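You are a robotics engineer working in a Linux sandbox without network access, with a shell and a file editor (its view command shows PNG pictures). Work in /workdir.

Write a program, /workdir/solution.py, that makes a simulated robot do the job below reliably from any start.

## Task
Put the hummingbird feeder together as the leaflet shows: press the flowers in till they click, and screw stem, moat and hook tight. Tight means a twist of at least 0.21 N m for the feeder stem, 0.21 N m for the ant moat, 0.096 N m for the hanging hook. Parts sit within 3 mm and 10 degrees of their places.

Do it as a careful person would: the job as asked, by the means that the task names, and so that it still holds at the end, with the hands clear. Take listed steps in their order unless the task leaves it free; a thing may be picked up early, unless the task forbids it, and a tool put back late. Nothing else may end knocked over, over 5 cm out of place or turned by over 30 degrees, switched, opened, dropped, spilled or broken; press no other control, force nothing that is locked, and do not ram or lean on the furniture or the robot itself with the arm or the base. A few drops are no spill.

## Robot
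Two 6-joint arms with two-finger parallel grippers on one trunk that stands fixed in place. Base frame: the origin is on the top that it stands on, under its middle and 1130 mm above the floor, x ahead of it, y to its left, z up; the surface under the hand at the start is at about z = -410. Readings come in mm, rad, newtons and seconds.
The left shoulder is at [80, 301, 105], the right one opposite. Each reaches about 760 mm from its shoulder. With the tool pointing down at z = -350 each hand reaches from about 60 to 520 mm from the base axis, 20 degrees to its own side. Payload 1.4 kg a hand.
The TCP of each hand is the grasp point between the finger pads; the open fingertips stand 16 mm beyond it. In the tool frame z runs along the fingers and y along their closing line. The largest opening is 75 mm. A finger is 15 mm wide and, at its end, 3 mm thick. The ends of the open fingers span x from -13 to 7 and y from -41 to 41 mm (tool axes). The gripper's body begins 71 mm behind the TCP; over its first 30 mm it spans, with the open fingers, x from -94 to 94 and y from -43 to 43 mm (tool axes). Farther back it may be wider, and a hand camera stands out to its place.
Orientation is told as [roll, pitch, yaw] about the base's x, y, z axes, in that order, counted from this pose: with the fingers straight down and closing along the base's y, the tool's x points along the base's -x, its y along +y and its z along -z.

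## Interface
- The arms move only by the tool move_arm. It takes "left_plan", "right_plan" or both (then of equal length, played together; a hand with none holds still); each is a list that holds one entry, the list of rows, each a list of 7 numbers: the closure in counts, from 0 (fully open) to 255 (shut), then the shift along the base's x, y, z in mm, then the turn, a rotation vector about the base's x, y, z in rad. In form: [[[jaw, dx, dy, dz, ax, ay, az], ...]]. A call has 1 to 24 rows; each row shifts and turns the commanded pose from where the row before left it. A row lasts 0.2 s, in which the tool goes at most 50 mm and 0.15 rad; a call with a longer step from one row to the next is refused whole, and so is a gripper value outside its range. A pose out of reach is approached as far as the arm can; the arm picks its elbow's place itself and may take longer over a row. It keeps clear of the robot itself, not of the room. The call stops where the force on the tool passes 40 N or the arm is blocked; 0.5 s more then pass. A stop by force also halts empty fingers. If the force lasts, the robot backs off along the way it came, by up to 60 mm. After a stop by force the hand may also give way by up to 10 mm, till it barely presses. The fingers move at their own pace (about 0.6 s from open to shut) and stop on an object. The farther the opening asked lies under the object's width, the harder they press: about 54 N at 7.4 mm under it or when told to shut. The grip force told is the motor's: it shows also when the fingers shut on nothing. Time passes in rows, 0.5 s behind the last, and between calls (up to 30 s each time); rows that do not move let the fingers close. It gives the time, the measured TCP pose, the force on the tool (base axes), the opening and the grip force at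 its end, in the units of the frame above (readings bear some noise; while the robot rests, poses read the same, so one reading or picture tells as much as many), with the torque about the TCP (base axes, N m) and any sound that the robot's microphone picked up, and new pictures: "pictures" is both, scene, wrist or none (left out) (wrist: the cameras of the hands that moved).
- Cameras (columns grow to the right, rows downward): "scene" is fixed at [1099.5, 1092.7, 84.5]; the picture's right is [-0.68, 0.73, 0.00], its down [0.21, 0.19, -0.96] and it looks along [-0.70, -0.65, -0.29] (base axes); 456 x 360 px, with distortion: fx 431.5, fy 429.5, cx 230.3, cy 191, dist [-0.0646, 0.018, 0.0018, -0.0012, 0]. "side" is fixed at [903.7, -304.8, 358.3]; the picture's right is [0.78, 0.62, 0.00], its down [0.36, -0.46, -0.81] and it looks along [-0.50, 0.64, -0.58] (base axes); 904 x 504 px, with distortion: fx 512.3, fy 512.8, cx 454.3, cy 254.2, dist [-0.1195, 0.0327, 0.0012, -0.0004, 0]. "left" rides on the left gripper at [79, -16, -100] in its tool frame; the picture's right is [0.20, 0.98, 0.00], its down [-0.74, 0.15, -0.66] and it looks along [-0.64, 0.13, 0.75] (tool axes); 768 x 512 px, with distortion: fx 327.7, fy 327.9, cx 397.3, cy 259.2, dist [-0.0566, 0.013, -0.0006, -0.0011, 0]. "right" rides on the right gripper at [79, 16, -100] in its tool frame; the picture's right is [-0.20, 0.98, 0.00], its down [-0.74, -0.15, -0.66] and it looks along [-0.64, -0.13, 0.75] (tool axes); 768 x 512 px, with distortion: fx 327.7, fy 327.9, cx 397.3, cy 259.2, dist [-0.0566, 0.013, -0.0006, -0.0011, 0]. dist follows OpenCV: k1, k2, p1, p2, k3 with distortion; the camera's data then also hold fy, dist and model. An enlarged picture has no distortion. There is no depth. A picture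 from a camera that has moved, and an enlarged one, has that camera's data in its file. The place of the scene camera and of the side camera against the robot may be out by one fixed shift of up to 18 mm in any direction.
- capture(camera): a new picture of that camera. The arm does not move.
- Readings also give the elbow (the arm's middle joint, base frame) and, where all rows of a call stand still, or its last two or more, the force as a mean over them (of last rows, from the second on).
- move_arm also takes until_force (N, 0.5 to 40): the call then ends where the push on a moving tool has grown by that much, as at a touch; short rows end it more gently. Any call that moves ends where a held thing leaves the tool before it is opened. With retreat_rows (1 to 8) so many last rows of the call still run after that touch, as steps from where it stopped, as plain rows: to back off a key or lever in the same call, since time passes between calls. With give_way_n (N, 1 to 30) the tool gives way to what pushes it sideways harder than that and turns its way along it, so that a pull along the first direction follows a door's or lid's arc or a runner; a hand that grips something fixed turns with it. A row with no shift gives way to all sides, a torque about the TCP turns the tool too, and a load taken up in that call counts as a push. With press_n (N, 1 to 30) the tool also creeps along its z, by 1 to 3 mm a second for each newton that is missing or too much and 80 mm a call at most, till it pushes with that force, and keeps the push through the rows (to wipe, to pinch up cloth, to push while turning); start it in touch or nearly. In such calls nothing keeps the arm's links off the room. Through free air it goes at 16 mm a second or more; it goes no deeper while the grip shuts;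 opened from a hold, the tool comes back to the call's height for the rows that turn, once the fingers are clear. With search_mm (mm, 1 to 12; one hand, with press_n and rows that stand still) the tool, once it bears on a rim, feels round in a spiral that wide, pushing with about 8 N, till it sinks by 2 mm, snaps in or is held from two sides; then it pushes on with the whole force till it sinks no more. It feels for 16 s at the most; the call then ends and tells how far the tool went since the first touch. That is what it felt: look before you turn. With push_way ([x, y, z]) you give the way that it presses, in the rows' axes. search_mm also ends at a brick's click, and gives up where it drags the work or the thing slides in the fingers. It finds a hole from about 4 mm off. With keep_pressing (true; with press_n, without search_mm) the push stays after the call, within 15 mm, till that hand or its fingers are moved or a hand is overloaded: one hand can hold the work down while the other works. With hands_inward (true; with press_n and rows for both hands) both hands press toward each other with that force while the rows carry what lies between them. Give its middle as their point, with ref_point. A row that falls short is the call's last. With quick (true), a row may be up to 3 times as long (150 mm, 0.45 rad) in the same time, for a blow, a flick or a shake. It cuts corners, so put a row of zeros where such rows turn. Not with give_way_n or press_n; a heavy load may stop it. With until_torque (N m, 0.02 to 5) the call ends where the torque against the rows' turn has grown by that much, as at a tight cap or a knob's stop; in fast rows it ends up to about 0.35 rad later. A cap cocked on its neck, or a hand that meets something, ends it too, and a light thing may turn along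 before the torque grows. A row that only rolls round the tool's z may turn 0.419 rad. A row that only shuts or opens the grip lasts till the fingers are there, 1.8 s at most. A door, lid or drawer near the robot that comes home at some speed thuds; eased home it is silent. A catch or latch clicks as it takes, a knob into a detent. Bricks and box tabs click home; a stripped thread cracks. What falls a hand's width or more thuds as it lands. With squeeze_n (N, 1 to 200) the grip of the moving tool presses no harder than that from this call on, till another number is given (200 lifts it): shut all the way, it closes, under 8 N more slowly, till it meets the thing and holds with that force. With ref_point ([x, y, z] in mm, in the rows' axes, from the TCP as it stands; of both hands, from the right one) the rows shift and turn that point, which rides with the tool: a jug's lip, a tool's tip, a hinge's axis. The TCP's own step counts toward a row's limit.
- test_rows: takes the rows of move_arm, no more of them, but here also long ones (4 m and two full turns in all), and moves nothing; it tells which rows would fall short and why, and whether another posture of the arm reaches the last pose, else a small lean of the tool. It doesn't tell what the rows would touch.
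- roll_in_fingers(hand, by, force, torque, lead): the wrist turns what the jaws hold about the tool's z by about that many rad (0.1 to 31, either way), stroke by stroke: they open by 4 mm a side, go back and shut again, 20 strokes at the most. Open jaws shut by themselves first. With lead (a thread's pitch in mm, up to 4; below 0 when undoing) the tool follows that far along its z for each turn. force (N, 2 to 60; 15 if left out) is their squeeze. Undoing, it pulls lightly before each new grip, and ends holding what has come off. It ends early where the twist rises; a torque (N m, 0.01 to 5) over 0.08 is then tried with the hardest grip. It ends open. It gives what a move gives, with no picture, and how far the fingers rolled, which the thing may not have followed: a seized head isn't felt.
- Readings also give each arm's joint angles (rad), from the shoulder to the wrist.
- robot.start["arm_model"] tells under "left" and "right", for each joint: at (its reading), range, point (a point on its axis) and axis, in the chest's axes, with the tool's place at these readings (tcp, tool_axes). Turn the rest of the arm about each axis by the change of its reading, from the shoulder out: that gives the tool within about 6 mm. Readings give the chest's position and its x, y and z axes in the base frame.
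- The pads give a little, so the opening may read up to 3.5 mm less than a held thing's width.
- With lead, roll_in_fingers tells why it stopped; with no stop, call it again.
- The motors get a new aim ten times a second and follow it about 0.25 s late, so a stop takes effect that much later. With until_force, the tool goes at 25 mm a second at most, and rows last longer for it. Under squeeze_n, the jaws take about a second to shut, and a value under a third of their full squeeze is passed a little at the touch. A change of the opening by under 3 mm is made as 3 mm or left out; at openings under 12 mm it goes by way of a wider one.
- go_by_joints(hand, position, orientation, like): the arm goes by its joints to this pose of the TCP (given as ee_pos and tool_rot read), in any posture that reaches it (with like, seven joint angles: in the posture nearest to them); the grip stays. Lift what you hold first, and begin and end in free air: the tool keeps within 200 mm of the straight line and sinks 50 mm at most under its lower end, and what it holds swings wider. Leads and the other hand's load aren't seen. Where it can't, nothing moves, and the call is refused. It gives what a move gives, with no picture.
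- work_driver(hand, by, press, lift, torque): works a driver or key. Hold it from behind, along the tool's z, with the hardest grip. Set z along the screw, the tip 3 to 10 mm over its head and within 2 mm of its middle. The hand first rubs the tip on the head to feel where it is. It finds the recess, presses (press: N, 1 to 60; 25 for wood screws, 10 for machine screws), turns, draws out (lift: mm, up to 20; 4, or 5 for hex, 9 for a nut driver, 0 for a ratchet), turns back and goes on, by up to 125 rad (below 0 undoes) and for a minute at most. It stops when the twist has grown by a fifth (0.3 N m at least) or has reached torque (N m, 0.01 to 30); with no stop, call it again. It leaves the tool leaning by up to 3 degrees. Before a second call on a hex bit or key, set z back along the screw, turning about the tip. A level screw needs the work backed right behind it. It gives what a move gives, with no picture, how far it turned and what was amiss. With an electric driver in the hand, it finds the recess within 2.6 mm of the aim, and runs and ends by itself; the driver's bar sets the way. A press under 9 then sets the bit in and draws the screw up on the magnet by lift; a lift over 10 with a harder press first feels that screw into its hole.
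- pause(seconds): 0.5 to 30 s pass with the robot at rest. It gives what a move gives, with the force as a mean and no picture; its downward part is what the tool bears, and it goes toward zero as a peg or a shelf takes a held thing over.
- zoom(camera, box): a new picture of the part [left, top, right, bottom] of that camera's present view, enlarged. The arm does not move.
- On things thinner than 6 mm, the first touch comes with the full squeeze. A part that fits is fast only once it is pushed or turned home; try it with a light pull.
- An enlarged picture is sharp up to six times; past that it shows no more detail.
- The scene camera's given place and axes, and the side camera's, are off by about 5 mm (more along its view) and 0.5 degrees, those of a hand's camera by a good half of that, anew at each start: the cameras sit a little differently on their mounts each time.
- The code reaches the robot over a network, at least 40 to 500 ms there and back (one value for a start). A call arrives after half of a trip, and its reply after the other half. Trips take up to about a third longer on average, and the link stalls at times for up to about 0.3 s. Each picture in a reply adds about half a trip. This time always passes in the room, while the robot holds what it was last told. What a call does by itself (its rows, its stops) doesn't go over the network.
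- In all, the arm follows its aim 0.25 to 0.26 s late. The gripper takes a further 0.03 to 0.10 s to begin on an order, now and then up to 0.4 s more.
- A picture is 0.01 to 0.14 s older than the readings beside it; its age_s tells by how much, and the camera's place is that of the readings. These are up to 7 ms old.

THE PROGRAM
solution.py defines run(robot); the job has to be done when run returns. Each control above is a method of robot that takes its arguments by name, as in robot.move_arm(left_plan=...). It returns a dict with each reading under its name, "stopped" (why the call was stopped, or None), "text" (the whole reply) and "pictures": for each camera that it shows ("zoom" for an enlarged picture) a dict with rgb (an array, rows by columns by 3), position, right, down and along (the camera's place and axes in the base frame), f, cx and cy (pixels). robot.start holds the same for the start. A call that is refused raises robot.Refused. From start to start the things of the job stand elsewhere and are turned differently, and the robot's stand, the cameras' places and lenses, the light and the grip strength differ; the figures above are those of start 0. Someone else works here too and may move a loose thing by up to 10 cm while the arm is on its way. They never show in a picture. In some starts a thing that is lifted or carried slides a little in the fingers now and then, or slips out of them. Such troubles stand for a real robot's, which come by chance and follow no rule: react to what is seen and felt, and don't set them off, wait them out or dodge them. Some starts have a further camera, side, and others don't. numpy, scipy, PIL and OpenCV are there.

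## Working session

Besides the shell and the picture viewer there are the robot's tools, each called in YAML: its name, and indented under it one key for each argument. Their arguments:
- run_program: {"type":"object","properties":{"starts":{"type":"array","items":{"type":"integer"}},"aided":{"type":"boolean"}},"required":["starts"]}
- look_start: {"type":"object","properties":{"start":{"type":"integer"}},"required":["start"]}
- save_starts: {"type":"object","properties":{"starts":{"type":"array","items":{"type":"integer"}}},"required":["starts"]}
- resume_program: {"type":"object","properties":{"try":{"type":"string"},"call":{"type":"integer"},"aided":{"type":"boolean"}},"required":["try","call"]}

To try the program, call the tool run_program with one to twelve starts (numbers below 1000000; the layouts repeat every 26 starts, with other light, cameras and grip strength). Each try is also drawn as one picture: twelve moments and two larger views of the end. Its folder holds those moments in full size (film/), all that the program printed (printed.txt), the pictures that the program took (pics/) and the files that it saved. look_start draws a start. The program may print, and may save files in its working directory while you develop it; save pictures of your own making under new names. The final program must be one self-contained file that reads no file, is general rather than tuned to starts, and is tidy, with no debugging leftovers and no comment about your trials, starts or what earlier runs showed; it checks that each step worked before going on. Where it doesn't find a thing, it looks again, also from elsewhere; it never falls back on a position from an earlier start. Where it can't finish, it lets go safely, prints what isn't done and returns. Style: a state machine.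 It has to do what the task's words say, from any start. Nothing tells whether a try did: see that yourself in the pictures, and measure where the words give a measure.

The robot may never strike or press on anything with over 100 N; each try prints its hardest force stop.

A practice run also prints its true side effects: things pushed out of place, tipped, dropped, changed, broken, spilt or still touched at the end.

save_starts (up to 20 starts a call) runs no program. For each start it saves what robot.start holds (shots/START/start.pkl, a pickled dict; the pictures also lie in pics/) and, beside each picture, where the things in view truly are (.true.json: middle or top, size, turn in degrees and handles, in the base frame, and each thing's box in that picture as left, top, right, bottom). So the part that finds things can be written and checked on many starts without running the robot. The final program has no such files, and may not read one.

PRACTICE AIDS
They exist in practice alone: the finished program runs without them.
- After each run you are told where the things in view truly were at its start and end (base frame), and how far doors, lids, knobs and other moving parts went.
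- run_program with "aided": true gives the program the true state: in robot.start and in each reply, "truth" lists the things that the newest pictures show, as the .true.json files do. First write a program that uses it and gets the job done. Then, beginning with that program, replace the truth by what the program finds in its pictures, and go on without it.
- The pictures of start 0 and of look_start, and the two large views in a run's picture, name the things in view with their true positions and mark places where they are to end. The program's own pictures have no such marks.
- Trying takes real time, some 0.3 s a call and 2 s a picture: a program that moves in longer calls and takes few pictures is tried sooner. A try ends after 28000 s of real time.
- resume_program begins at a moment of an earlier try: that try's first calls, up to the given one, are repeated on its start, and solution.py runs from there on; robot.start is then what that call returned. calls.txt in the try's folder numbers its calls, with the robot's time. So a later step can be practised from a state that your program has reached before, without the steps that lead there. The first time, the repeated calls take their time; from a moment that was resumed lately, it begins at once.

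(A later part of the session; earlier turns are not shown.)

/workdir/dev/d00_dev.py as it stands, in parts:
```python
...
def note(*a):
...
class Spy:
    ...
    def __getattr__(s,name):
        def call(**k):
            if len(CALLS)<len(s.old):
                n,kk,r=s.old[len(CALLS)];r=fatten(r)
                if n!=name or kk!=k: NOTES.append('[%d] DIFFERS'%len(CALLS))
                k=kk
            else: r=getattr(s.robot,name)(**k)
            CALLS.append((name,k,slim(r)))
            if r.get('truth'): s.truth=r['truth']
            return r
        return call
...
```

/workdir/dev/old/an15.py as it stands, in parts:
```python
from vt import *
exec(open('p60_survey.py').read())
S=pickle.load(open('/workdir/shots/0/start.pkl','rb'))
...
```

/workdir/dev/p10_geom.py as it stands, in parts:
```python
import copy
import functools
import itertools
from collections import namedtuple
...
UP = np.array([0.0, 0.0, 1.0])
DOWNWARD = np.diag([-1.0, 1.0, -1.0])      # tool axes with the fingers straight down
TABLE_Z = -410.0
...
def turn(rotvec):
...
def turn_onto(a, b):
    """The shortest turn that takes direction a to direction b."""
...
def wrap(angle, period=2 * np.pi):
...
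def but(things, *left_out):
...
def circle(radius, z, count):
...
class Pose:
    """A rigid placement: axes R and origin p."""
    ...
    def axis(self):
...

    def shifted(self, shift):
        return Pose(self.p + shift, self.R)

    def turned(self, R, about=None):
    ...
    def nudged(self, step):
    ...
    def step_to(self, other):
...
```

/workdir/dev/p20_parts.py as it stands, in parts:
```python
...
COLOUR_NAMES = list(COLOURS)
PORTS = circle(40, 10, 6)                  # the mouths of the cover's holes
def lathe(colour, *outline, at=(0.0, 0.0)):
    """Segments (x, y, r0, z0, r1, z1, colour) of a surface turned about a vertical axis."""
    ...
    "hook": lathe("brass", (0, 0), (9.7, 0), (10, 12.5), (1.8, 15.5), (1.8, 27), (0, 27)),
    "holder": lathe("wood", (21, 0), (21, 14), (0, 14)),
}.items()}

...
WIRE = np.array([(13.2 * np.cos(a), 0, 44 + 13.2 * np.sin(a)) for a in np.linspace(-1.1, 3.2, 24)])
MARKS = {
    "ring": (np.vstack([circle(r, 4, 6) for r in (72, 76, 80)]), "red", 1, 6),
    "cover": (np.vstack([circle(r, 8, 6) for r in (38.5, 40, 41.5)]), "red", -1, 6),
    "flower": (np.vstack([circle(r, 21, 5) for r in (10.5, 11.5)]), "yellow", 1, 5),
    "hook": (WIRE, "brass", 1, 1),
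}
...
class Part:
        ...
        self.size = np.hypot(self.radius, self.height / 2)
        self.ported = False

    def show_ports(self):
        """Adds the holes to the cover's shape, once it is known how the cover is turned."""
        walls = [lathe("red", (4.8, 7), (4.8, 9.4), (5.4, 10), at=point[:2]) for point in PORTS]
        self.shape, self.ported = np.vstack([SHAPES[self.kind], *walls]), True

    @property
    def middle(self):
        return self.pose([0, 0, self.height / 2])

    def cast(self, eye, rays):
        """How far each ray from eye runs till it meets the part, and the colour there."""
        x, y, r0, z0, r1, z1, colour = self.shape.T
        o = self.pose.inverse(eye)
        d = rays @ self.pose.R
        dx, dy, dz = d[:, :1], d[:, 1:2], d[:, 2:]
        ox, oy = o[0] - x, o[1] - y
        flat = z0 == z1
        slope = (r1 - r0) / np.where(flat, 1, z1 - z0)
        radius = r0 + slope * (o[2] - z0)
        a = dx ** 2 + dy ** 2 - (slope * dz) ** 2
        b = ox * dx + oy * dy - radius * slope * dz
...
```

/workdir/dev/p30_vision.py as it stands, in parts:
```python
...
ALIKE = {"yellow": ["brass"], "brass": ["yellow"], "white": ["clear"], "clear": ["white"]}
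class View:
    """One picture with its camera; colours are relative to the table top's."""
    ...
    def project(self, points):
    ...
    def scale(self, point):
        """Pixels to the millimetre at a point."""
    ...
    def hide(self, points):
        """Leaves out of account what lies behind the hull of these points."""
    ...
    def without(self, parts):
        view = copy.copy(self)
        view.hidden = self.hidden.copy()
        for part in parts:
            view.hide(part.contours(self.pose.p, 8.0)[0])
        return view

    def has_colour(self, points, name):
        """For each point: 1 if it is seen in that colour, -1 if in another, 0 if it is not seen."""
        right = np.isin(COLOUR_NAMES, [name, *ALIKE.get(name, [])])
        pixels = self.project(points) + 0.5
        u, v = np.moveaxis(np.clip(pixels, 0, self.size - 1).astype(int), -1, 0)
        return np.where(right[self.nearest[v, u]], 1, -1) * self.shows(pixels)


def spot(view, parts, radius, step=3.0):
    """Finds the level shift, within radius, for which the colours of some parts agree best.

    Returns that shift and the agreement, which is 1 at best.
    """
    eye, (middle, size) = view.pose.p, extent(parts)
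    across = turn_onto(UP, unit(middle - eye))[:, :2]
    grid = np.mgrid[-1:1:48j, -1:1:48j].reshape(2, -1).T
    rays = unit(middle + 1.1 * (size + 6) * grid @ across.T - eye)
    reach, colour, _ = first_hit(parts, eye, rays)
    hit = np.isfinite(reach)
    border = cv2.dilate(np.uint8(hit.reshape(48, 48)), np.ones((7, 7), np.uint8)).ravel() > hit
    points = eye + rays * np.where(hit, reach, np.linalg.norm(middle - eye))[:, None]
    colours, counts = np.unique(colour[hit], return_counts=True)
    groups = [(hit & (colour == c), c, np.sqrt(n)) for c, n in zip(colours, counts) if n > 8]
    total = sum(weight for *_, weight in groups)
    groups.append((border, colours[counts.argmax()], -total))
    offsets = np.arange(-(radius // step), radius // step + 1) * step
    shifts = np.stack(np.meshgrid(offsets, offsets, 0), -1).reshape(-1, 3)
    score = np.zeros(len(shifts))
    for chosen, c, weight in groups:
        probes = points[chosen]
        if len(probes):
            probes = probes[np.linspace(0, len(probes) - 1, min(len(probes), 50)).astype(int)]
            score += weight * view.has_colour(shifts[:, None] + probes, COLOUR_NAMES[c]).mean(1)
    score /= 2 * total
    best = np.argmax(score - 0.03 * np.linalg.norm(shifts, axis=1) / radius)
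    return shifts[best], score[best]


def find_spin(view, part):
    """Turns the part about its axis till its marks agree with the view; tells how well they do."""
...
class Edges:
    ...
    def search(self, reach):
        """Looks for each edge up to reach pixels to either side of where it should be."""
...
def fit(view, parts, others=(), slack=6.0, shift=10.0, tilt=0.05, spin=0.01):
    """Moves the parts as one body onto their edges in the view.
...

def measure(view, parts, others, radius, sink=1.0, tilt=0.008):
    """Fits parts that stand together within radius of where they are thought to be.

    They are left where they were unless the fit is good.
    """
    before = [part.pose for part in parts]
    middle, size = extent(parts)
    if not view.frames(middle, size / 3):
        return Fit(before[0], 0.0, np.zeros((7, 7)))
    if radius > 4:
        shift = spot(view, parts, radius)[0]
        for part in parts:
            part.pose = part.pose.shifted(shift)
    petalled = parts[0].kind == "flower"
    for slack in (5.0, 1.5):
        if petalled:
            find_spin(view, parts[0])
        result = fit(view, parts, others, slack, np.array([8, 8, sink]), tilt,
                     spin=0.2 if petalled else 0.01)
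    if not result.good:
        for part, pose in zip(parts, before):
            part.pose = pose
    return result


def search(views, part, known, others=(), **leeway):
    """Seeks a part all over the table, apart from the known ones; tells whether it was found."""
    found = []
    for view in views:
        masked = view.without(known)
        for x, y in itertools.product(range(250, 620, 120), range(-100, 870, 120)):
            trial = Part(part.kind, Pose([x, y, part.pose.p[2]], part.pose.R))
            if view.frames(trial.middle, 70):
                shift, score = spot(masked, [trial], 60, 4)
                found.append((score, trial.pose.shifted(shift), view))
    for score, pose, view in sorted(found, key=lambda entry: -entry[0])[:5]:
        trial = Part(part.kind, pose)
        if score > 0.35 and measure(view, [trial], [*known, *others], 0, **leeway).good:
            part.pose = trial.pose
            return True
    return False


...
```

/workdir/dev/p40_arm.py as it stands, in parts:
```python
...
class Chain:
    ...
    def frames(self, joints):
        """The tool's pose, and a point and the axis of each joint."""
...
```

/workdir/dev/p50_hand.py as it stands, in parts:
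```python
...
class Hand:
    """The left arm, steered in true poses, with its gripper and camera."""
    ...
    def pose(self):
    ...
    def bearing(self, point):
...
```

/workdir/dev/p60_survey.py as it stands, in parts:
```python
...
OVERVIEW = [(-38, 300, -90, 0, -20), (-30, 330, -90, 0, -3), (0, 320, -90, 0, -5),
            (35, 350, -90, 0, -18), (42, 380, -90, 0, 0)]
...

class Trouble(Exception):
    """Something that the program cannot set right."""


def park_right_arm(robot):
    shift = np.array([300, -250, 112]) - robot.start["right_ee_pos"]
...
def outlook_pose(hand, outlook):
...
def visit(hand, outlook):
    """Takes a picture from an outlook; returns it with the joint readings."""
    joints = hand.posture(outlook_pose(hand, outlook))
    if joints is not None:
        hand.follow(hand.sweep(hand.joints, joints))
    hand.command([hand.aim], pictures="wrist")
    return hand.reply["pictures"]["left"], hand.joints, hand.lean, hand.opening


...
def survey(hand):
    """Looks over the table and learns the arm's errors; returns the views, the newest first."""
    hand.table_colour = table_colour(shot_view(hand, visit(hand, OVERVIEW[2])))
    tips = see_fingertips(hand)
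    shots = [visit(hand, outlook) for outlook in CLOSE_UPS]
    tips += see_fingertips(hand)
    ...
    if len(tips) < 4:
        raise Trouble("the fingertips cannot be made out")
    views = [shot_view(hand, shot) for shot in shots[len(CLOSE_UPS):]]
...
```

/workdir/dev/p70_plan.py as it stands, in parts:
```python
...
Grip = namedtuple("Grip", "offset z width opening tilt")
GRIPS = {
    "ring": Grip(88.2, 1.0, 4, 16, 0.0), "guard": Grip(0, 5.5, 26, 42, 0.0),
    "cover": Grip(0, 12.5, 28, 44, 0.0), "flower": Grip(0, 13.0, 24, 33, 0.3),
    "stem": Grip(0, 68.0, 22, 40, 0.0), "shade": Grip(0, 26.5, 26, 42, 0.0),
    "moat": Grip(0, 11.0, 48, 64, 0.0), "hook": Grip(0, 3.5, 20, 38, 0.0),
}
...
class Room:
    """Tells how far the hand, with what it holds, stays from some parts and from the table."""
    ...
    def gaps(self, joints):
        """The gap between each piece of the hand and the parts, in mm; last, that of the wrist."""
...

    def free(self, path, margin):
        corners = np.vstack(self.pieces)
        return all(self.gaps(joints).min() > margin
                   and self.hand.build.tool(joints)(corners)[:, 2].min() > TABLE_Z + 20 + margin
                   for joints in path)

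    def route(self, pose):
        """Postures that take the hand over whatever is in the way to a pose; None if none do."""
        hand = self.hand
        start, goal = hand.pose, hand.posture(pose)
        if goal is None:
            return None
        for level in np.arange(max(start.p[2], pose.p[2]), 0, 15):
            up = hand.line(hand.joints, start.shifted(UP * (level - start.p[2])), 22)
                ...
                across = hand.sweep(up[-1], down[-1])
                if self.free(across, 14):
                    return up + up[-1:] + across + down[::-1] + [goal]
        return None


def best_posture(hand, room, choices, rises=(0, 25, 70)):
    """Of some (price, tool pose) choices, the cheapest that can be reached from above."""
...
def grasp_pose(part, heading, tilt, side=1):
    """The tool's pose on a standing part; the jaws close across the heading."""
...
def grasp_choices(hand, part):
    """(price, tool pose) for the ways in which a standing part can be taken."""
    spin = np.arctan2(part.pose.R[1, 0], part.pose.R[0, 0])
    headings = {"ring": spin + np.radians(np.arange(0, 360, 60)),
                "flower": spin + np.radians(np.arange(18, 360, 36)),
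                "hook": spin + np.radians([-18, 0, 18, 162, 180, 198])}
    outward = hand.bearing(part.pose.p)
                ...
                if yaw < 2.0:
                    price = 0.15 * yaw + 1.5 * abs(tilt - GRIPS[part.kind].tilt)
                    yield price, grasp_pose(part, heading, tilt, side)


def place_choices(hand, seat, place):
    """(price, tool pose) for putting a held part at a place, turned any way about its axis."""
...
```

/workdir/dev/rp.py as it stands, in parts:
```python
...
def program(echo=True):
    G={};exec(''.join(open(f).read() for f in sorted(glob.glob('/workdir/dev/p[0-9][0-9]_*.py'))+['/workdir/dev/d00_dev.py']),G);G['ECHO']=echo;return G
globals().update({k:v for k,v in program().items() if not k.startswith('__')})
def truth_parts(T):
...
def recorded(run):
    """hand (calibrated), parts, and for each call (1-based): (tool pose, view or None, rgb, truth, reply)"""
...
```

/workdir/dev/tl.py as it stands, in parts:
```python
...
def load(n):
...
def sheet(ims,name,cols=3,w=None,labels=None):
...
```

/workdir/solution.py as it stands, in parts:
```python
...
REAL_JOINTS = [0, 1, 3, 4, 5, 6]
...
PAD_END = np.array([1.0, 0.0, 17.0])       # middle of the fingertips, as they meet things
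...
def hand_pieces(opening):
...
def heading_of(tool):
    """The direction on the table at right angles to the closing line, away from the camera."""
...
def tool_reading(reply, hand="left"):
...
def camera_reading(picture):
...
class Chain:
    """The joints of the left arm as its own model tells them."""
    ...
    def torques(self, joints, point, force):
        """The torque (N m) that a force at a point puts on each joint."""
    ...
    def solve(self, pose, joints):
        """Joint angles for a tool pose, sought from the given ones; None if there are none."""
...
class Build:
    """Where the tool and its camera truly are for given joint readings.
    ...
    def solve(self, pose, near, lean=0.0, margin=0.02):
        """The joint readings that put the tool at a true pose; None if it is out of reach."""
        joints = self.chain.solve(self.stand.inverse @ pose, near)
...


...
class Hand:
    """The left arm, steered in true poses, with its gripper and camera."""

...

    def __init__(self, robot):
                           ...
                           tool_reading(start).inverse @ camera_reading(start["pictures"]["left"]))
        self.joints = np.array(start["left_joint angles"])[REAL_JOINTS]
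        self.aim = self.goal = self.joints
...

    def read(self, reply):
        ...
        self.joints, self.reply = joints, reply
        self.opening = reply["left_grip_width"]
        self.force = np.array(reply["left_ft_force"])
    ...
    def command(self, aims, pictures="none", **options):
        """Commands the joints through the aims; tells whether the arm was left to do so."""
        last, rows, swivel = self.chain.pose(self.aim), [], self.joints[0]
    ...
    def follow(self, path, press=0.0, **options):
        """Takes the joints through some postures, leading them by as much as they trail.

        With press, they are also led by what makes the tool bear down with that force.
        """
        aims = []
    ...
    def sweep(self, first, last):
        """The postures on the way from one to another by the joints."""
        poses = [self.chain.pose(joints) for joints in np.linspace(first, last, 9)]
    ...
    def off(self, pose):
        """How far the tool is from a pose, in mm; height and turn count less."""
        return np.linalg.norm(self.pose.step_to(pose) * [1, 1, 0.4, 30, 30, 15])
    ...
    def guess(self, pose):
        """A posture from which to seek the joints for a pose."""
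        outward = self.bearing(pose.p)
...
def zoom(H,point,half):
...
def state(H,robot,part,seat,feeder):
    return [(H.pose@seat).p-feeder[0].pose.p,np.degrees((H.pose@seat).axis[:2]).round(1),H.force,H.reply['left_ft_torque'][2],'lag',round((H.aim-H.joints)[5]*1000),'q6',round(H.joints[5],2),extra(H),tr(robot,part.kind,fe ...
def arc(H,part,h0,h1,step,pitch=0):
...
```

```bash
cd /workdir/dev; cat > an32.py <<'E'
from rp import *
import json,time
SEAT={'ring':18,'guard':10,'cover':28,'flower':29,'stem':52,'shade':105,'moat':139}
def layout(s):
    S=pickle.load(open(f'/workdir/shots/{s}/start.pkl','rb'))
    class Rb: start=S
    H=Hand(Rb);T={}
    for f in glob.glob(f'/workdir/shots/{s}/pics/*.true.json'):
        for t in json.load(open(f))['things']: T[t['name'],tuple(t['centre'])]=t
    return H,truth_parts(T.values())
if __name__=='__main__':
  for s in range(26):
    H,P=layout(s);fixed=[Part('holder',Pose(p.pose.p-UP*5)) for p in P if p.kind=='flower'];dish=[p for p in P if p.kind=='dish'][0];nf=0
    hook=[p for p in P if p.kind=='hook']
    if not hook: print(s,'no hook seen');continue
    hook=hook[0];out=H.bearing(hook.pose.p);spin=np.arctan2(hook.pose.R[1,0],hook.pose.R[0,0]);res=[]
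    for kinds in (('ring','guard','cover','flower','stem'),('shade','moat')):
        for p in P:
            if p.kind in kinds: p.pose=dish.pose.shifted(UP*SEAT[p.kind]+(circle(40,0,6)[nf] if p.kind=='flower' else 0));nf+=p.kind=='flower'
        room=Room(H,but(P,hook)+fixed,GRIPS['hook'].opening);row=''
        for yaw in range(-105,106,15):
            g=best_posture(H,room,[(abs(t)/40,grasp_pose(hook,out+np.radians(yaw),np.radians(t))) for t in range(-15,46,10)])
            row+='.' if g is None else str(int(abs(np.degrees(np.arcsin(g.R[2,0])))//10))
        res.append(row)
    print('%2d'%s,'r %3d'%np.linalg.norm((hook.pose.p-H.chain.points[0])[:2]),'rel',(turn(-UP*out)@(hook.pose.p-dish.pose.p))[:2].round(),'spin %4d'%np.degrees(wrap(spin-out,np.pi)),*res)
E
time python an32.py; python - <<'E'
import sys;sys.path.insert(0,'/workdir/dev')
from rp import *
H,P,C,get=recorded('18_0');ims=[]
for c in range(1,380):
    if c in C and C[c][2].get('pictures') and 'left' in C[c][2]['pictures']:
        v,rgb,tool=get(c);h=[p for p in truth_parts(C[c][3]) if p.kind=='hook']
        if h and v.frames(h[0].middle,-35) and len(ims)<40:
            h=h[0];h.pose=h.pose.shifted([1.5,-2,0]);u=v.project(h.middle).astype(int);k=int(v.scale(h.middle)*36);im=cv2.resize(rgb[u[1]-k:u[1]+k,u[0]-k:u[0]+k],(360,360),interpolation=cv2.INTER_CUBIC)
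            for uv in v.project(h.pose(WIRE)): cv2.circle(im,tuple(((uv-u+k+0.5)*180/k).astype(int)),1,(0,255,255),-1)
            ims.append((v.scale(h.middle),im))
ims.sort(key=lambda a:-a[0]);print([round(a[0],2) for a in ims[:4]]);sheet([a[1] for a in ims[:4]],'s1',4,360)
E
```

```text
 0 r 469 rel [179. -12.] spin   71 0.11111111111.0 0.111....1111.0
 1 r 461 rel [193.  31.] spin   76 001111111111100 001111...111100
 2 r 451 rel [174. -36.] spin   79 000011111110000 0000....1110000
 3 r 396 rel [143.   2.] spin   78 000000000000000 00000....000000
 4 r 460 rel [141. -11.] spin  -70 001111..1111100 0011.....111100
 5 r 442 rel [158.  12.] spin  -54 000000010000000 00000.....00000
 6 r 491 rel [178. -25.] spin   66 ...222222222... ...22....222...
 7 r 436 rel [130.  24.] spin   82 000000000000000 00000......0000
 8 r 382 rel [123.  -9.] spin  -74 000000000000000 0000.....00000.
 9 r 463 rel [175. -14.] spin  -77 001111111111100 00111....111100
10 r 393 rel [132.  11.] spin  -62 000000000000000 00000.....00000
11 r 333 rel [ 41. 102.] spin  -87 123.....1010000 .33.....1111111
12 r 364 rel [108. -26.] spin   68 ...1000000..... ...1.....0.....
13 r 469 rel [191.  16.] spin  -80 0.11111111111.0 0.1111...1111.0
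14 r 481 rel [192.  -8.] spin  -67 ...211111112... ...21....112...
15 r 419 rel [138.  24.] spin   75 000000000000000 00000.....00000
16 r 471 rel [206. -17.] spin  -64 0.11111111111.. 0.11111111111..
17 r 386 rel [129.  -6.] spin  -79 000000000000000 0000.....000000
18 r 460 rel [181. -43.] spin  -88 001111111111100 0011....1111100
19 r 444 rel [136.  40.] spin   85 0000001..000000 00000......0000
20 r 413 rel [133.  27.] spin   56 000000000000000 00000......0000
21 r 487 rel [200. -44.] spin  -75 ...222212222... ...22..12222...
22 r 437 rel [116. -31.] spin  -60 00000..00000001 00.......0..03.
23 r 485 rel [182.  34.] spin   62 ...222111222... ...222....22...
24 r 488 rel [219.  40.] spin  -77 ...222222222... ...222222222...
25 r 406 rel [147.  36.] spin   79 000000000000000 00000.....00000
[np.float64(1.35), np.float64(1.28), np.float64(1.25), np.float64(1.14)]
real	0m21.833s
user	0m21.584s
sys	0m0.392s
```

View /workdir/pics/s1.png

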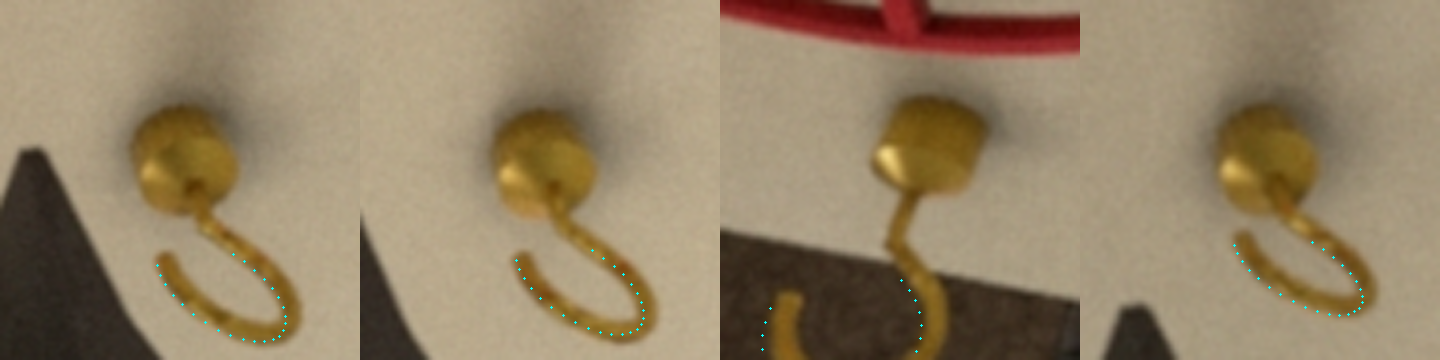

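```bash
cd /workdir/dev; cp p50_hand.py old/p50_hand_v2.py; cp p60_survey.py old/p60_v2.py; cp p70_plan.py old/p70_v2.py; cp p30_vision.py old/p30_v2.py
cat > p50_hand.py <<'E'

# ---------------------------------------------------------------- moving the hand

class Setback(Exception):
    """A step did not work out and has to be taken up again."""


class Hand:
    """The left arm, steered in true poses, with its gripper and camera."""

    TRAIL = np.array([4, 12, 6.5, 7, 5, 4]) / 1000     # how far each joint trails its command
    STIFFNESS = np.array([80, 80, 80, 10, 10, 10])     # N m per rad

    def __init__(self, robot):
        self.robot = robot
        start = robot.start
        self.chain = Chain(start)
        self.build = Build(self.chain,
                           tool_reading(start).inverse @ camera_reading(start["pictures"]["left"]))
        self.aim = self.goal = np.array(start["left_joint angles"])[REAL_JOINTS]
        self.way = self.trim = np.zeros(6)
        self.lean = 0.0
        self.closure = 0.0
        self.sounds = ""
        self.table_colour = np.ones(3)
        self.read(start)

    def read(self, reply):
        joints = np.array(reply["left_joint angles"])[REAL_JOINTS]
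        tool, points, axes = self.chain.frames(joints)
        slopes = np.vstack([np.cross(axes, tool.p - points).T / 0.15, axes.T / 0.001])
        error = tool.step_to(tool_reading(reply)) / np.repeat([0.15, 0.001], 3)
        joints += np.linalg.solve(slopes.T @ slopes + np.eye(6) / 0.0007 ** 2, slopes.T @ error)
        self.joints = joints
        self.opening = reply["left_grip_width"]
        self.twist = reply["left_ft_torque"][2]
        self.sounds += "".join(line for line in reply.get("text", "").splitlines()
                               if line.startswith("heard"))

    @property
    def pose(self):
        return self.build.tool(self.joints, self.lean)

    def command(self, aims, **options):
        """Commands the joints through the aims; tells whether the arm was left to do so."""
        last, rows, swivel = self.chain.pose(self.aim), [], self.joints[0]
        for aim in aims:
            if abs(aim[0] - swivel) > 0.008:
                self.lean, swivel = np.sign(aim[0] - swivel), aim[0]
            goal = self.chain.pose(aim)
            length = np.linalg.norm(last.step_to(goal).reshape(2, 3), axis=1)
            for left in range(int(np.max(length / [48, 0.145])) + 1, 0, -1):
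                step = last.step_to(goal) / left
                step = np.r_[step[:3].round(1), step[3:].round(3)]
                last = last.nudged(step)
                rows.append([self.closure, *step.tolist()])
        for first in range(0, len(rows), 24):
            reply = self.robot.move_arm(left_plan=[rows[first:first + 24]], **options)
            self.read(reply)
            if reply["stopped"] or "out of reach" in reply["text"]:
                self.aim = self.goal = self.joints
                self.way = self.trim = np.zeros(6)
                return False
        reached = self.chain.solve(last, aim)
        self.aim = aim if reached is None else reached
        return True

    def follow(self, path, press=0.0, **options):
        """Takes the joints through some postures, leading them by as much as they trail.

        With press, they are also led by what makes the tool bear down with that force.
        """
        aims = []
        give = 1 / self.STIFFNESS + self.build.errors[[9, 9, 10, 11, 11, 11]]
        for joints in path:
            self.way = np.clip(self.way + (joints - self.goal) / 0.002, -1, 1)
            self.goal = joints
            load = self.chain.torques(joints, self.chain.pose(joints)(PAD_END), -press * UP)
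            aims.append(joints + self.TRAIL * self.way + self.trim + give * load)
        return self.command(aims, **options)

    def go(self, path):
        """Follows a path on which nothing should be in the way."""
        if not path:
            raise Setback("the arm has no way there")
        if not self.follow(path):
            raise Setback("the arm was stopped on its way")

    def sweep(self, first, last):
        """The postures on the way from one to another by the joints."""
        poses = [self.chain.pose(joints) for joints in np.linspace(first, last, 9)]
        longest = np.max([np.linalg.norm(a.step_to(b).reshape(2, 3), axis=1)
                          for a, b in zip(poses, poses[1:])], 0)
        return list(np.linspace(first, last, int(8 * np.max(longest / [32, 0.11])) + 2)[1:])

    def through(self, joints, poses):
        """The postures that lead on from one through some poses; none if they are out of reach."""
        path = [joints]
        for pose in poses:
            path.append(self.build.solve(pose, path[-1], self.lean, 0.0))
            if path[-1] is None:
                return []
        return path[1:]

    def line(self, joints, pose, stride):
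        """The postures, stride mm apart, on a straight line to a pose."""
        start = self.build.tool(joints, self.lean)
        step = start.step_to(pose)
        count = int(max(np.linalg.norm(step[:3]) / stride, np.linalg.norm(step[3:]) / 0.1)) + 1
        return self.through(joints, [start.nudged(step * (i + 1) / count) for i in range(count)])

    def move(self, pose, stride=10.0):
        path = self.line(self.goal, pose, stride)
        self.go(path + path[-1:])

    def off(self, pose):
        """How far the tool is from a pose, in mm; height and turn count less."""
        return np.linalg.norm(self.pose.step_to(pose) * [1, 1, 0.4, 30, 30, 15])

    def come_down(self, pose, rise=9.0):
        """Comes down onto a pose in free air, each joint from one side, and learns from the miss."""
        top = self.line(self.goal, pose.shifted(UP * rise), 10)
        down = top and self.line(top[-1], pose, 3.1)
        if down:
            travel = down[-1] - top[-1]
            sway = np.where(travel > 0.001, -1, 1) * np.maximum(0, 0.008 - np.abs(travel))
            down = top + [top[-1] + sway, top[-1]] + down + down[-1:] * 3
        self.go(down)
        miss = self.goal - self.joints
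        note("  down", self.pose.step_to(pose)[:3], (self.trim * 1000).round(), self.way.round(1))
        if np.abs(miss).max() < 0.025:
            self.trim = np.clip(self.trim + 0.45 * miss, -0.012, 0.012)

    def settle(self, pose, tolerance, tries=4):
        for _ in range(tries):
            if self.off(pose) > tolerance:
                self.come_down(pose)

    def relax(self):
        self.goal, self.way = self.joints, np.zeros(6)
        self.command([self.joints] * 2)

    def set_opening(self, opening):
        self.closure = float(np.clip(round(255 * (1 - opening / 75)), 0, 255))
        self.command([self.aim])

    def picture(self):
        return self.robot.capture(camera="left")["pictures"]["left"]

    def look(self):
        return self.view(self.picture(), self.pose, self.opening)

    def look_closer(self, view, point, radius):
        """An enlarged picture of what lies round a point in the present view."""
        half = np.clip(radius * view.scale(point), 43, 250) * np.array([1.5, 1])
        centre = np.clip(view.project(point), half, view.size - half)
        box = np.r_[centre - half, centre + half].astype(int).tolist()
        picture = self.robot.zoom(camera="left", box=box)["pictures"]["zoom"]
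        return self.view(picture, self.pose, self.opening)

    def view(self, picture, tool, opening):
        """A picture with its true camera, and with the hand itself masked."""
        view = View(picture, tool @ self.build.mount, self.table_colour)
        for piece in hand_pieces(opening):
            view.hide(tool(piece))
        return view

    def guess(self, pose):
        """A posture from which to seek the joints for a pose."""
        outward = self.bearing(pose.p)
        return np.array([-outward, 1.2, 1.3, 0.5, 1.57, wrap(heading_of(pose) - outward)])

    def posture(self, pose):
        return self.build.solve(pose, self.guess(pose))

    def bearing(self, point):
        x, y, _ = point - self.chain.points[0]
        return np.arctan2(y, x)

    def facing(self, point, yaw=0.0, tilt=0.0):
        return turn(UP * (self.bearing(point) + yaw)) @ turn([0, -tilt, 0]) @ DOWNWARD
E
python - <<'E'
s=open('p60_survey.py').read()
s=s.replace('''class Trouble(Exception):
    """Something that the program cannot set right."""


''','')
s=s.replace('''        hand.follow(hand.sweep(hand.joints, joints))
    hand.command([hand.aim], pictures="wrist")
    return hand.reply["pictures"]["left"], hand.joints, hand.lean, hand.opening''','''        hand.go(hand.sweep(hand.joints, joints) + [joints] * 4)
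    return hand.picture(), hand.joints, hand.lean, hand.opening''')
s=s.replace("raise Trouble(","raise Setback(")
open('p60_survey.py','w').write(s)

s=open('p70_plan.py').read()
s=s.replace('"hook": Grip(0, 3.5, 20, 38, 0.0)','"hook": Grip(0, 42.0, 3.6, 44, 0.2)')
s=s.replace('''    def free(self, path, margin):
        corners = np.vstack(self.pieces)
        return all(self.gaps(joints).min() > margin
                   and self.hand.build.tool(joints)(corners)[:, 2].min() > TABLE_Z + 20 + margin
                   for joints in path)

    def route(self, pose):
        """Postures that take the hand over whatever is in the way to a pose; None if none do."""
        hand = self.hand
        start, goal = hand.pose, hand.posture(pose)
        if goal is None:
            return None
''','''    def free(self, path, floor):
        corners = np.vstack(self.pieces)
        return all(self.hand.build.tool(joints)(corners)[:, 2].min() > floor
                   and self.gaps(joints).min() > 14 for joints in path)

    def route(self, pose, floor):
        """Postures that take the hand to a pose, over floor and whatever is in the way."""
        hand = self.hand
        start, goal = hand.pose, hand.posture(pose)
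        if goal is None:
            return []
''')
s=s.replace("if self.free(across, 14):","if self.free(across, floor):").replace("down[::-1] + [goal]\n        return None","down[::-1] + [goal]\n        return []")
s=s.replace("np.radians([-18, 0, 18, 162, 180, 198])","np.radians(np.add.outer([0, 180], [-30, -15, 0, 15, 30]).ravel())")
s=s.replace('''                    price = 0.15 * yaw + 1.5 * abs(tilt - GRIPS[part.kind].tilt)
''','''                    askew = abs(np.sin(heading - spin)) if part.kind == "hook" else 0
                    price = 0.15 * yaw + 1.5 * abs(tilt - GRIPS[part.kind].tilt) + askew
''')
s=s.replace("    spin = np.arctan2(part.pose.R[1, 0], part.pose.R[0, 0])\n","    spin = part.pose.spin\n")
open('p70_plan.py','w').write(s)

s=open('p10_geom.py').read()
s=s.replace('''    def shifted(self, shift):''','''    @property
    def spin(self):
        return np.arctan2(self.R[1, 0], self.R[0, 0])

    def levelled(self, about=None):
        return self.turned(turn_onto(self.axis, UP), about)

    def shifted(self, shift):''')
s=s.replace("import copy\n","import copy\nimport enum\n")
open('p10_geom.py','w').write(s)

s=open('p20_parts.py').read()
s=s.replace('''    "holder": lathe("wood", (21, 0), (21, 14), (0, 14)),
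''','')
open('p20_parts.py','w').write(s)

s=open('p30_vision.py').read()
s=s.replace('''    def has_colour(self, points, name):
        """For each point: 1 if it is seen in that colour, -1 if in another, 0 if it is not seen."""
        right = np.isin(COLOUR_NAMES, [name, *ALIKE.get(name, [])])
''','''    def has_colour(self, points, name, strictly=False):
        """For each point: 1 if it is seen in that colour, -1 if in another, 0 if it is not seen."""
        right = np.isin(COLOUR_NAMES, [name] + ([] if strictly else ALIKE.get(name, [])))
''')
s=s.replace('''            score += weight * view.has_colour(shifts[:, None] + probes, COLOUR_NAMES[c]).mean(1)
''','''            agreement = view.has_colour(shifts[:, None] + probes, COLOUR_NAMES[c], weight < 0)
            score += weight * agreement.mean(1)
''')
open('p30_vision.py','w').write(s)
E
cat > p80_bench.py <<'E'

# ---------------------------------------------------------------- what stands where

HOLDER_LIFT = 5.0                          # how high the flowers stand in their holder
NUDGE = 115.0                              # how far someone may have moved a thing


def standing(kind, place):
    return Part(kind, Pose([*place[:2], TABLE_Z + (HOLDER_LIFT if kind == "flower" else 0)]))


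class Bench:
    """The feeder so far, the loose parts whose places are known, and those yet to be found."""

    def __init__(self, views, landmarks):
        self.feeder = [part for part in landmarks if part.kind == "dish"]
        self.loose = but(landmarks, *self.feeder)
        found = [part.kind for part in landmarks]
        self.unseen = [standing(step.kind, (0, 0)) for step in STEPS if step.kind not in found]
        if not self.feeder:
            raise Setback("the dish is not in sight")
        self.seek(views)

    @property
    def things(self):
        return self.feeder + self.loose

    @property
    def floor(self):
        """The height above which no loose part is met, wherever it may have been moved."""
        return TABLE_Z + 14 + max(part.height for part in self.loose + self.unseen + self.feeder[:1])

    def found(self, part, view):
        part.pose = part.pose.levelled()
        if part.kind in MARKS:
            find_spin(view, part)
        if part in self.unseen:
            self.unseen.remove(part)
            self.loose.append(part)

    def seek(self, views):
        """Seeks the unseen parts all over the table."""
        for kind in dict.fromkeys(part.kind for part in self.unseen):
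            alike = [part for part in self.unseen if part.kind == kind]
            view = search(views, alike[0], self.things)
            if view:
                self.found(alike[0], view)
                for view in [view, *views]:
                    self.seek_near(view, [p for p in alike if p in self.unseen], alike[0].pose.p)

    def seek_near(self, view, parts, place=None):
        """Seeks parts round a place, or else round their own; returns those that it finds."""
        seen = []
        for part in parts:
            known = but(self.things, *but(parts, *seen))
            trial = standing(part.kind, part.pose.p if place is None else place)
            if measure(view.without(known), [trial], known, NUDGE).good:
                part.pose = trial.pose
                self.found(part, view)
                seen.append(part)
            elif place is not None:
                break
        return seen

    def see_loose(self, view, place):
        """Measures the loose parts round a place anew; returns those that are seen."""
        near = [part for part in self.loose if np.linalg.norm(part.pose.p - place) < 170
                and view.frames(part.middle, 0)]
        seen = [part for part in near if measure(view, [part], but(self.things, part), 8).good]
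        for part in seen:
            self.found(part, view)
        seen += self.seek_near(view, but(near, *seen))
        return seen + self.seek_near(view, [p for p in self.unseen if p.kind == "flower"], place)

    def see_feeder(self, view, held=(), close=False):
        """Measures the feeder anew and tells whether it is seen; the ring has too much play."""
        core = [part for part in self.feeder if part.kind != "ring"]
        others = [*but(self.things, *core), *held]
        first = core[0].pose
        seats = [first.inverse @ part.pose for part in self.feeder]
        cover = [part for part in core if part.kind == "cover"]
        for radius in (0,) if close else (0, 20, NUDGE):
            if radius:
                start = first.shifted(spot(view.without(held), core, radius)[0])
                self.put_feeder(start, seats)
                if cover:
                    trial = copy.copy(cover[0])
                    find_spin(view, trial)
                    self.put_feeder(start.turned(trial.pose.R @ cover[0].pose.R.T), seats)
            result = fit(view, core, others, 1.5 if close else 5, np.array([3, 3, 0.5]), 0.002,
                         0.002 if close or not cover else 0.06)
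            note("   feeder", radius, close, result.share, first.step_to(result.pose)[:3], np.degrees(first.step_to(result.pose)[5]), truth(core[0]))
            pose = result.pose.levelled(result.pose(UP * 50)) if result.good else first
            self.put_feeder(pose, seats)
            if result.good:
                return True
        return False

    def put_feeder(self, pose, seats):
        for part, seat in zip(self.feeder, seats):
            part.pose = pose @ seat
E
cat > p25_steps.py <<'E'

# The leaflet's steps. Heights are those of a part's foot over the dish's: where it meets its mate,
# where it comes to rest when slid on, and where it is home. twist is what counts as tight.
Step = namedtuple("Step", "kind entry rest home twist")
STEPS = [Step("ring", 34, 18, 18, 0), Step("guard", 50, 10, 10, 0), Step("cover", 44, 28, 28, 0),
         *[Step("flower", 38, 30, 29, 0)] * len(PORTS),
         Step("stem", 62, 55, 52, 0.21), Step("shade", 127, 105, 105, 0),
         Step("moat", 149, 142, 139, 0.21), Step("hook", 178, 171, 168, 0.096)]
PITCH = 1.0
E
cat > p90_job.py <<'E'

# ---------------------------------------------------------------- the job

State = enum.Enum("State", "SURVEY CHOOSE SEEK APPROACH GRASP CARRY INSERT PRESS RELEASE SCREW "
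                           "TIGHTEN CHECK RECOVER FINISH GIVE_UP END")

SETBACKS = 7                               # how many a step may meet with
STROKE = 1.7                               # how far the hand rolls to either side, in rad
# Where to try next (mm along and across the heading) when a part does not go in.
PROBES = [(0, 0), (0, 0), (1.3, 0), (-1.3, 0), (0, 1.3), (0, -1.3), (2.5, 0.6), (-2.5, -0.6)]


class Job:
    """The state machine. Each state is a method that returns the next state."""

    def __init__(self, robot):
        self.robot = robot
        self.hand = Hand(robot)
        self.bench = None
        self.steps = list(STEPS)
        self.ports = list(PORTS)
        self.part = None                   # the part that the step is about
        self.seat = None                   # how it sits in the fingers, while it is carried
        self.grasp_at = None
        self.turned = None                 # how far it has been screwed, once it is on its stud
        self.idle_twists = []
        self.seated = False
        self.setbacks = 0
        self.complaint = ""

    def run(self):
        park_right_arm(self.robot)
        state = State.SURVEY
        while state is not State.END:
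            note("==", state.name, self.part and self.part.kind)
            try:
                state = getattr(self, state.name.lower())()
            except (Setback, self.robot.Refused) as setback:
                note("SETBACK", setback)
                self.complaint = str(setback)
                self.setbacks += 1
                if state in (State.FINISH, State.GIVE_UP):
                    state = State.END
                else:
                    state = State.RECOVER if self.setbacks <= SETBACKS else State.GIVE_UP
        if self.steps:
            print(f"Not done: {', '.join(step.kind for step in self.steps)} ({self.complaint}).")
        else:
            print("The feeder is put together.")

    # ------------------------------------------------ helpers

    @property
    def step(self):
        return self.steps[0]

    @property
    def grip(self):
        return GRIPS[self.step.kind]

    @property
    def holding(self):
        return self.hand.closure > 250 and -4 < self.hand.opening - self.grip.width < 3 \
            and self.hand.opening > 1.2

    def place(self, height):
        """Where the part's foot belongs when it is at a height over the dish's."""
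        feeder = self.bench.feeder
        if self.step.kind != "flower":
            return feeder[0].pose(UP * height)
        cover = next(part for part in feeder if part.kind == "cover")
        return cover.pose(self.ports[0]) + UP * (height - self.step.entry)

    def travel(self, pose):
        """Takes the hand, with what it carries, to a pose in free air."""
        hand = self.hand
        if hand.off(pose.shifted(UP * (hand.pose.p[2] - pose.p[2]))) > 12:
            load = self.seat and Part(self.part.kind, self.seat)
            room = Room(hand, self.bench.things, hand.opening, load)
            hand.go(room.route(pose.shifted(UP * 9), self.bench.floor))
        hand.come_down(pose)

    def see_held(self, view):
        """Learns how the part sits in the fingers."""
        if not self.holding:
            raise Setback(f"the {self.part.kind} has slipped out of the fingers")
        part, tool, best = self.part, self.hand.pose, None
        spin = 0.1 if part.kind in ("flower", "cover") else 0.01
        for slack, shift, tilt in ((3, 1.0, 0.012), (12, 8.0, 0.15)):
            if best is None or best.share < 0.85:
                part.pose = tool @ self.seat
                result = fit(view, [part], self.bench.things, slack, shift, tilt, spin)
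                note("   held", slack, result.share, (tool @ self.seat).step_to(result.pose)[:3], np.degrees((tool @ self.seat).step_to(result.pose)[3:5]), truth(part))
                if best is None or result.share > best.share + 0.08:
                    best = result
        if best.good:
            self.seat = tool.inverse @ best.pose
        part.pose = tool @ self.seat

    def roll(self, first, last, stride, lead=0.0):
        """The postures that roll the upright hand about the part from one heading to another."""
        headings = np.linspace(first, last, int(abs(last - first) / stride) + 2)
        return self.hand.through(self.hand.goal, [
            grasp_pose(self.part, heading, 0).shifted(UP * lead * (heading - first) / 2 / np.pi)
            for heading in headings])

    def stroke_ends(self):
        """The heading of the hand now, and at the start and at the end of a stroke."""
        outward = self.hand.bearing(self.part.pose.p)
        start = STROKE
        if self.part.kind == "hook":
            start -= (outward + STROKE - self.part.pose.spin) % np.pi
        return (outward + wrap(heading_of(self.hand.pose) - outward), outward + start,
                outward - STROKE + 0.06)

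    def follow_part(self):
        """Lets the part's pose follow the hand that turns it."""
        tool, part = self.hand.pose, self.part
        part.pose = Pose([*part.pose.p[:2], tool(PAD_END)[2] - self.grip.z],
                         turn(UP * heading_of(tool)))

    def let_go(self):
        self.hand.relax()
        self.hand.set_opening(self.grip.opening)
        self.seat = None

    def lift(self, height):
        self.hand.move(self.hand.pose.shifted(UP * height))

    # ------------------------------------------------ states

    def survey(self):
        self.bench = Bench(*survey(self.hand))
        note("bench", [(p.kind, truth(p)) for p in self.bench.things], [p.kind for p in self.bench.unseen])
        return State.CHOOSE

    def choose(self):
        """Picks the part for the next step."""
        if not self.steps:
            return State.FINISH
        parts = [part for part in self.bench.loose if part.kind == self.step.kind]
        if not parts:
            return State.SEEK
        self.part = min(parts, key=lambda part: part.pose.p[0])
        return State.APPROACH

    def seek(self):
        """Looks over the whole table again, each time from other places."""
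        hand, views = self.hand, []
        for bearing, distance, *rest in OVERVIEW:
            outlook = (bearing + 7 * (-1) ** self.setbacks, distance + 12 * self.setbacks, *rest)
            self.travel(outlook_pose(hand, outlook))
            views.append(hand.look())
        self.bench.seek(views)
        if not any(part.kind == self.step.kind for part in self.bench.loose):
            raise Setback(f"the {self.step.kind} is not in sight")
        return State.CHOOSE

    def approach(self):
        """Brings the open hand over the part, looking at it from high up and then from close by."""
        hand, bench, part = self.hand, self.bench, self.part
        hand.set_opening(self.grip.opening)
        rise, pose = 80, None
        for _ in range(6):
            if rise == 80 or pose is None:
                room = Room(hand, but(bench.things, part), self.grip.opening)
                pose = best_posture(hand, room, grasp_choices(hand, part))
                if pose is None:
                    raise Setback(f"the hand cannot get at the {part.kind}")
            self.travel(pose.shifted(UP * rise))
            before, view = part.pose, hand.look()
            if part not in bench.see_loose(view, before.p):
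                bench.loose.remove(part)
                bench.unseen.append(part)
                raise Setback(f"the {part.kind} is not where it was")
            if part.kind == "hook":
                find_spin(hand.look_closer(view, part.middle, 40), part)
            shift = part.pose.p - before.p
            note("look", rise, shift, np.degrees(part.pose.spin), "yaw", np.degrees(wrap(heading_of(pose) - hand.bearing(pose.p))), "tilt", np.degrees(np.arcsin(-pose.R[2, 0])), truth(part))
            if np.linalg.norm(shift) > (25 if rise == 80 else 6):
                rise = 80
            elif rise == 80:
                rise, pose = 25, None
            else:
                self.grasp_at = pose.shifted(shift)
                return State.GRASP
        raise Setback(f"the {part.kind} does not keep its place")

    def grasp(self):
        """Takes the part, lifts it and sees how it sits in the fingers."""
        hand, part = self.hand, self.part
        hand.settle(self.grasp_at.shifted(UP * 11), 1.2)
        hand.move(self.grasp_at, 4)
        note("at grasp", hand.pose.step_to(self.grasp_at)[:3], truth(part))
        hand.set_opening(0)
        note("closed", hand.opening, truth(part))
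        if not self.holding:
            raise Setback(f"the fingers missed the {part.kind}")
        if part.kind == "cover":
            part.show_ports()
        if part.kind == "hook":
            self.follow_part()
        self.seat = hand.pose.inverse @ part.pose
        self.bench.loose.remove(part)
        self.lift(45)
        self.see_held(hand.look())
        return State.CARRY

    def carry(self):
        """Brings the part over its place and finds the feeder there."""
        hand, bench, step = self.hand, self.bench, self.step
        near = [part for part in bench.things if step.kind != "flower" or part.kind != "cover"]
        room = Room(hand, near, self.grip.width + 8)
        top = max(part.middle[2] + part.height / 2 for part in bench.feeder) - TABLE_Z
        for _ in range(4):
            place = self.place(step.home)
            pose = best_posture(hand, room, place_choices(hand, self.seat, Pose(place)))
            if pose is None:
                raise Setback(f"the hand cannot bring the {step.kind} to its place")
            self.travel(pose.shifted(UP * (top + 22 - step.home)))
            view = hand.look()
            self.see_held(view)
            if not bench.see_feeder(view, [self.part]):
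                raise Setback("the feeder is not where it was")
            if np.linalg.norm(self.place(step.home) - place) < 15:
                return State.INSERT
        raise Setback("the feeder does not keep its place")

    def insert(self):
        """Lowers the part till it bears, and tries again close by if it did not go in."""
        hand, bench, step, part = self.hand, self.bench, self.step, self.part
        upright = part.pose.levelled().R
        heading = turn(UP * heading_of(hand.pose))
        hand.sounds = ""

        def tool(height, probe=(0, 0)):
            return Pose(self.place(height) + heading @ [*probe, 0], upright) @ self.seat.inverse

        for probe in PROBES:
            hand.come_down(tool(step.entry + 9))
            view, before = hand.look(), self.place(0)
            self.see_held(view)
            if not bench.see_feeder(view, [part]) or np.linalg.norm(self.place(0) - before) > 10:
                return State.CARRY
            if part.radius < 30:
                view = hand.look_closer(view, self.place(step.entry + 4), 20)
                bench.see_feeder(view, [part], close=True)
            hand.settle(tool(step.entry + 2, probe), 0.6)
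            for height in [step.entry - 2.5, *np.arange(step.entry - 6, step.rest - 9, -4)]:
                hand.move(tool(height, probe), 2)
                part.pose = hand.pose @ self.seat
                reached = part.pose.p[2] - self.place(0)[2]
                note("  lower", probe, height, part.pose.p - self.place(0), truth(part), hand.sounds)
                if reached > height + 2.3:
                    break
            if not self.holding:
                raise Setback(f"the {part.kind} has slipped out of the fingers")
            if step.rest - 5 < reached < step.rest + 3.5:
                return State.PRESS if step.kind == "flower" else State.RELEASE
            hand.relax()
        raise Setback(f"the {part.kind} does not go in")

    def press(self):
        """Presses a flower in till it clicks."""
        hand = self.hand
        hand.relax()
        joints = hand.joints
        for force in (10, 15, 20, 25, 30, 34, 38, 48):
            if "snap" not in hand.sounds:
                hand.follow([joints] * 3, press=force)
                note("  press", force, (hand.pose @ self.seat).p - self.place(0), truth(self.part), hand.sounds)
        hand.follow([joints] * 2)
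        if "snap" not in hand.sounds:
            raise Setback("the flower does not click")
        return State.RELEASE

    def release(self):
        """Leaves the part on the feeder."""
        part = self.part
        part.pose = Pose(self.place(self.step.rest), part.pose.levelled().R)
        self.let_go()
        self.bench.feeder.append(part)
        self.lift(45)
        if not self.step.twist:
            return State.CHECK
        self.turned, self.seated, self.idle_twists = 0.0, False, []
        return State.SCREW

    def screw(self):
        """Takes a new grip on the part and turns it by one stroke, or till it meets its seat."""
        hand, part = self.hand, self.part
        if self.turned > 2 * np.pi * 1.7 * (self.step.rest - self.step.home) / PITCH:
            raise Setback(f"the {part.kind} does not come to its seat")
        now, start, end = self.stroke_ends()
        pose = grasp_pose(part, start, 0)
        if hand.pose.p[2] > pose.p[2] + 15:
            self.travel(pose.shifted(UP * 40))
        else:
            hand.go(self.roll(now, start, 0.1))
            hand.come_down(pose)
        view, before = hand.look(), part.pose.p
        if not self.bench.see_feeder(view) or np.linalg.norm(part.pose.p - before) > 10:
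            raise Setback("the feeder is not where it was")
        self.bench.see_feeder(hand.look_closer(view, part.pose(UP * self.grip.z), 30), close=True)
        pose = grasp_pose(part, start, 0)
        hand.settle(pose, 1.0)
        hand.set_opening(0)
        note("regrip", hand.opening, hand.pose.step_to(pose)[:3], truth(part))
        if not self.holding:
            raise Setback(f"the fingers missed the {part.kind}")
        if self.seated:
            return State.TIGHTEN
        path = self.roll(start, end, 0.05, PITCH)
        if not path:
            raise Setback("the hand cannot roll that far")
        hand.follow(path[:1] * 2, press=16, until_force=5)
        hand.follow(path[:1] * 2, press=16)
        for first in range(0, len(path), 24):
            if not self.seated:
                self.seated = not hand.follow(path[first:first + 24], press=16,
                                              until_torque=min(0.1, 0.7 * self.step.twist))
                self.idle_twists += [] if self.seated else [hand.twist]
                note("  stroke", self.seated, hand.twist, (hand.pose(PAD_END) - part.pose(UP * self.grip.z)), np.degrees(hand.pose.axis[:2]), truth(part), truth(self.bench.feeder[0]), hand.sounds)
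        self.turned += start - self.stroke_ends()[0]
        hand.relax()
        part.pose = Pose(part.pose.p - UP * PITCH * (start - self.stroke_ends()[0]) / 2 / np.pi,
                         turn(UP * heading_of(hand.pose)))
        if self.seated:
            return State.TIGHTEN
        self.let_go()
        return State.SCREW

    def tighten(self):
        """Bears down, so that the dish does not turn along, and twists till it is tight."""
        hand, step = self.hand, self.step
        idle = np.clip(np.median(self.idle_twists or [0.05]), 0.02, 0.07)
        now, _, end = self.stroke_ends()
        path, twists = self.roll(now, min(now, max(end - 0.1, now - 0.8)), 0.022), []
        hand.follow(path[:1] * 2, press=16)
        for joints in path:
            hand.follow([joints] * 2, press=30)
            twists.append(hand.twist - idle)
            note("  tighten", twists[-1], (hand.joints - hand.aim)[5] * 1000, truth(self.part), truth(self.bench.feeder[0]), hand.sounds)
            tight = len(twists) >= 4 and np.mean(twists[-4:]) > step.twist + 0.05
            if tight:
                break
        hand.follow([hand.goal] * 2)
        self.part.pose = Pose(self.place(step.home), turn(UP * heading_of(hand.pose)))
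        self.let_go()
        if "crack" in hand.sounds:
            self.complaint = f"the thread of the {step.kind} has cracked"
            return State.GIVE_UP
        if not tight:
            self.turned += 0.8
            self.seated = np.mean(twists[-4:]) > 0.05
            return State.SCREW
        self.lift(45)
        return State.CHECK

    def check(self):
        """Sees whether the part is at its place, and ticks the step off."""
        hand, bench, part = self.hand, self.bench, self.part
        view = hand.look()
        part.pose = Pose(self.place(self.step.home), part.pose.R)
        bench.see_feeder(view)
        trial = copy.copy(part)
        result = fit(view, [trial], but(bench.things, part), 4, 2.0, 0.02, 0.1)
        note("check", result.share, trial.pose.p - part.pose.p, np.degrees(trial.pose.axis[:2]), truth(part), truth(bench.feeder[0]))
        if part.kind == "flower":
            self.ports.pop(0)
        self.steps.pop(0)
        self.part, self.turned, self.setbacks = None, None, 0
        return State.CHOOSE

    def recover(self):
        """Gets clear after a setback and takes the step up again."""
        hand = self.hand
        hand.relax()
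        if self.bench is None:
            return State.SURVEY
        if self.seat and self.holding:
            self.lift(50)
            return State.CARRY
        if self.seat:
            self.bench.unseen.append(standing(self.part.kind, (0, 0)))
        self.let_go()
        self.lift(60)
        return State.CHOOSE if self.turned is None else State.SCREW

    def finish(self):
        self.lift(60)
        return State.END

    def give_up(self):
        self.let_go()
        self.lift(60)
        return State.END


def run(robot):
    Job(robot).run()
E
python - <<'E'
s=open('/workdir/dev/p30_vision.py').read()
s=s.replace('''"""Seeks a part all over the table, apart from the known ones; tells whether it was found."""''','''"""Seeks a part all over the table, apart from the known ones; returns a view that shows it."""''')
s=s.replace("def search(views, part, known, others=(), **leeway):","def search(views, part, known, **leeway):").replace("[*known, *others], 0, **leeway)","known, 0, **leeway)")
s=s.replace("            return True\n    return False\n","            return view\n    return None\n")
s=s.replace("def measure(view, parts, others, radius, sink=1.0,","def measure(view, parts, others, radius, sink=0.3,")
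open('/workdir/dev/p30_vision.py','w').write(s)
s=open('/workdir/dev/d00_dev.py').read()
s=s.replace("            if r.get('truth'): s.truth=r['truth']\n","            if r.get('truth'): s.truth=r['truth'];TRUTH[:]=r['truth']\n            odd=[l for l in r.get('text','').split('\\n') if l.startswith(('stopped','heard')) or 'out of reach' in l]\n            if odd: note('!',odd)\n")
s+='''TRUTH=[]
def truth(part):
    T=[t for t in TRUTH if t['name'].split()[-1]==('port' if part.kind=='flower' else part.kind)]
    if not T: return ''
    t=min(T,key=lambda t:np.linalg.norm(np.array(t['centre'][:2])-part.pose.p[:2]))
    return "T(%d %d z%d y%d t%d)"%(*t['centre'][:2],np.mean(t['foot_top_z'])+410-part.height/2+0.5,t['yaw'],t['tilt'])
'''
open('/workdir/dev/d00_dev.py','w').write(s)
E
echo 'run=spied(run)' > dv.py; ./mk.sh dv.py; python -m pyflakes ../solution.py 2>/dev/null | head; python -c "import ast;ast.parse(open('/workdir/solution.py').read())"; wc -l ../solution.py
```

```text
1669 ../solution.py
```

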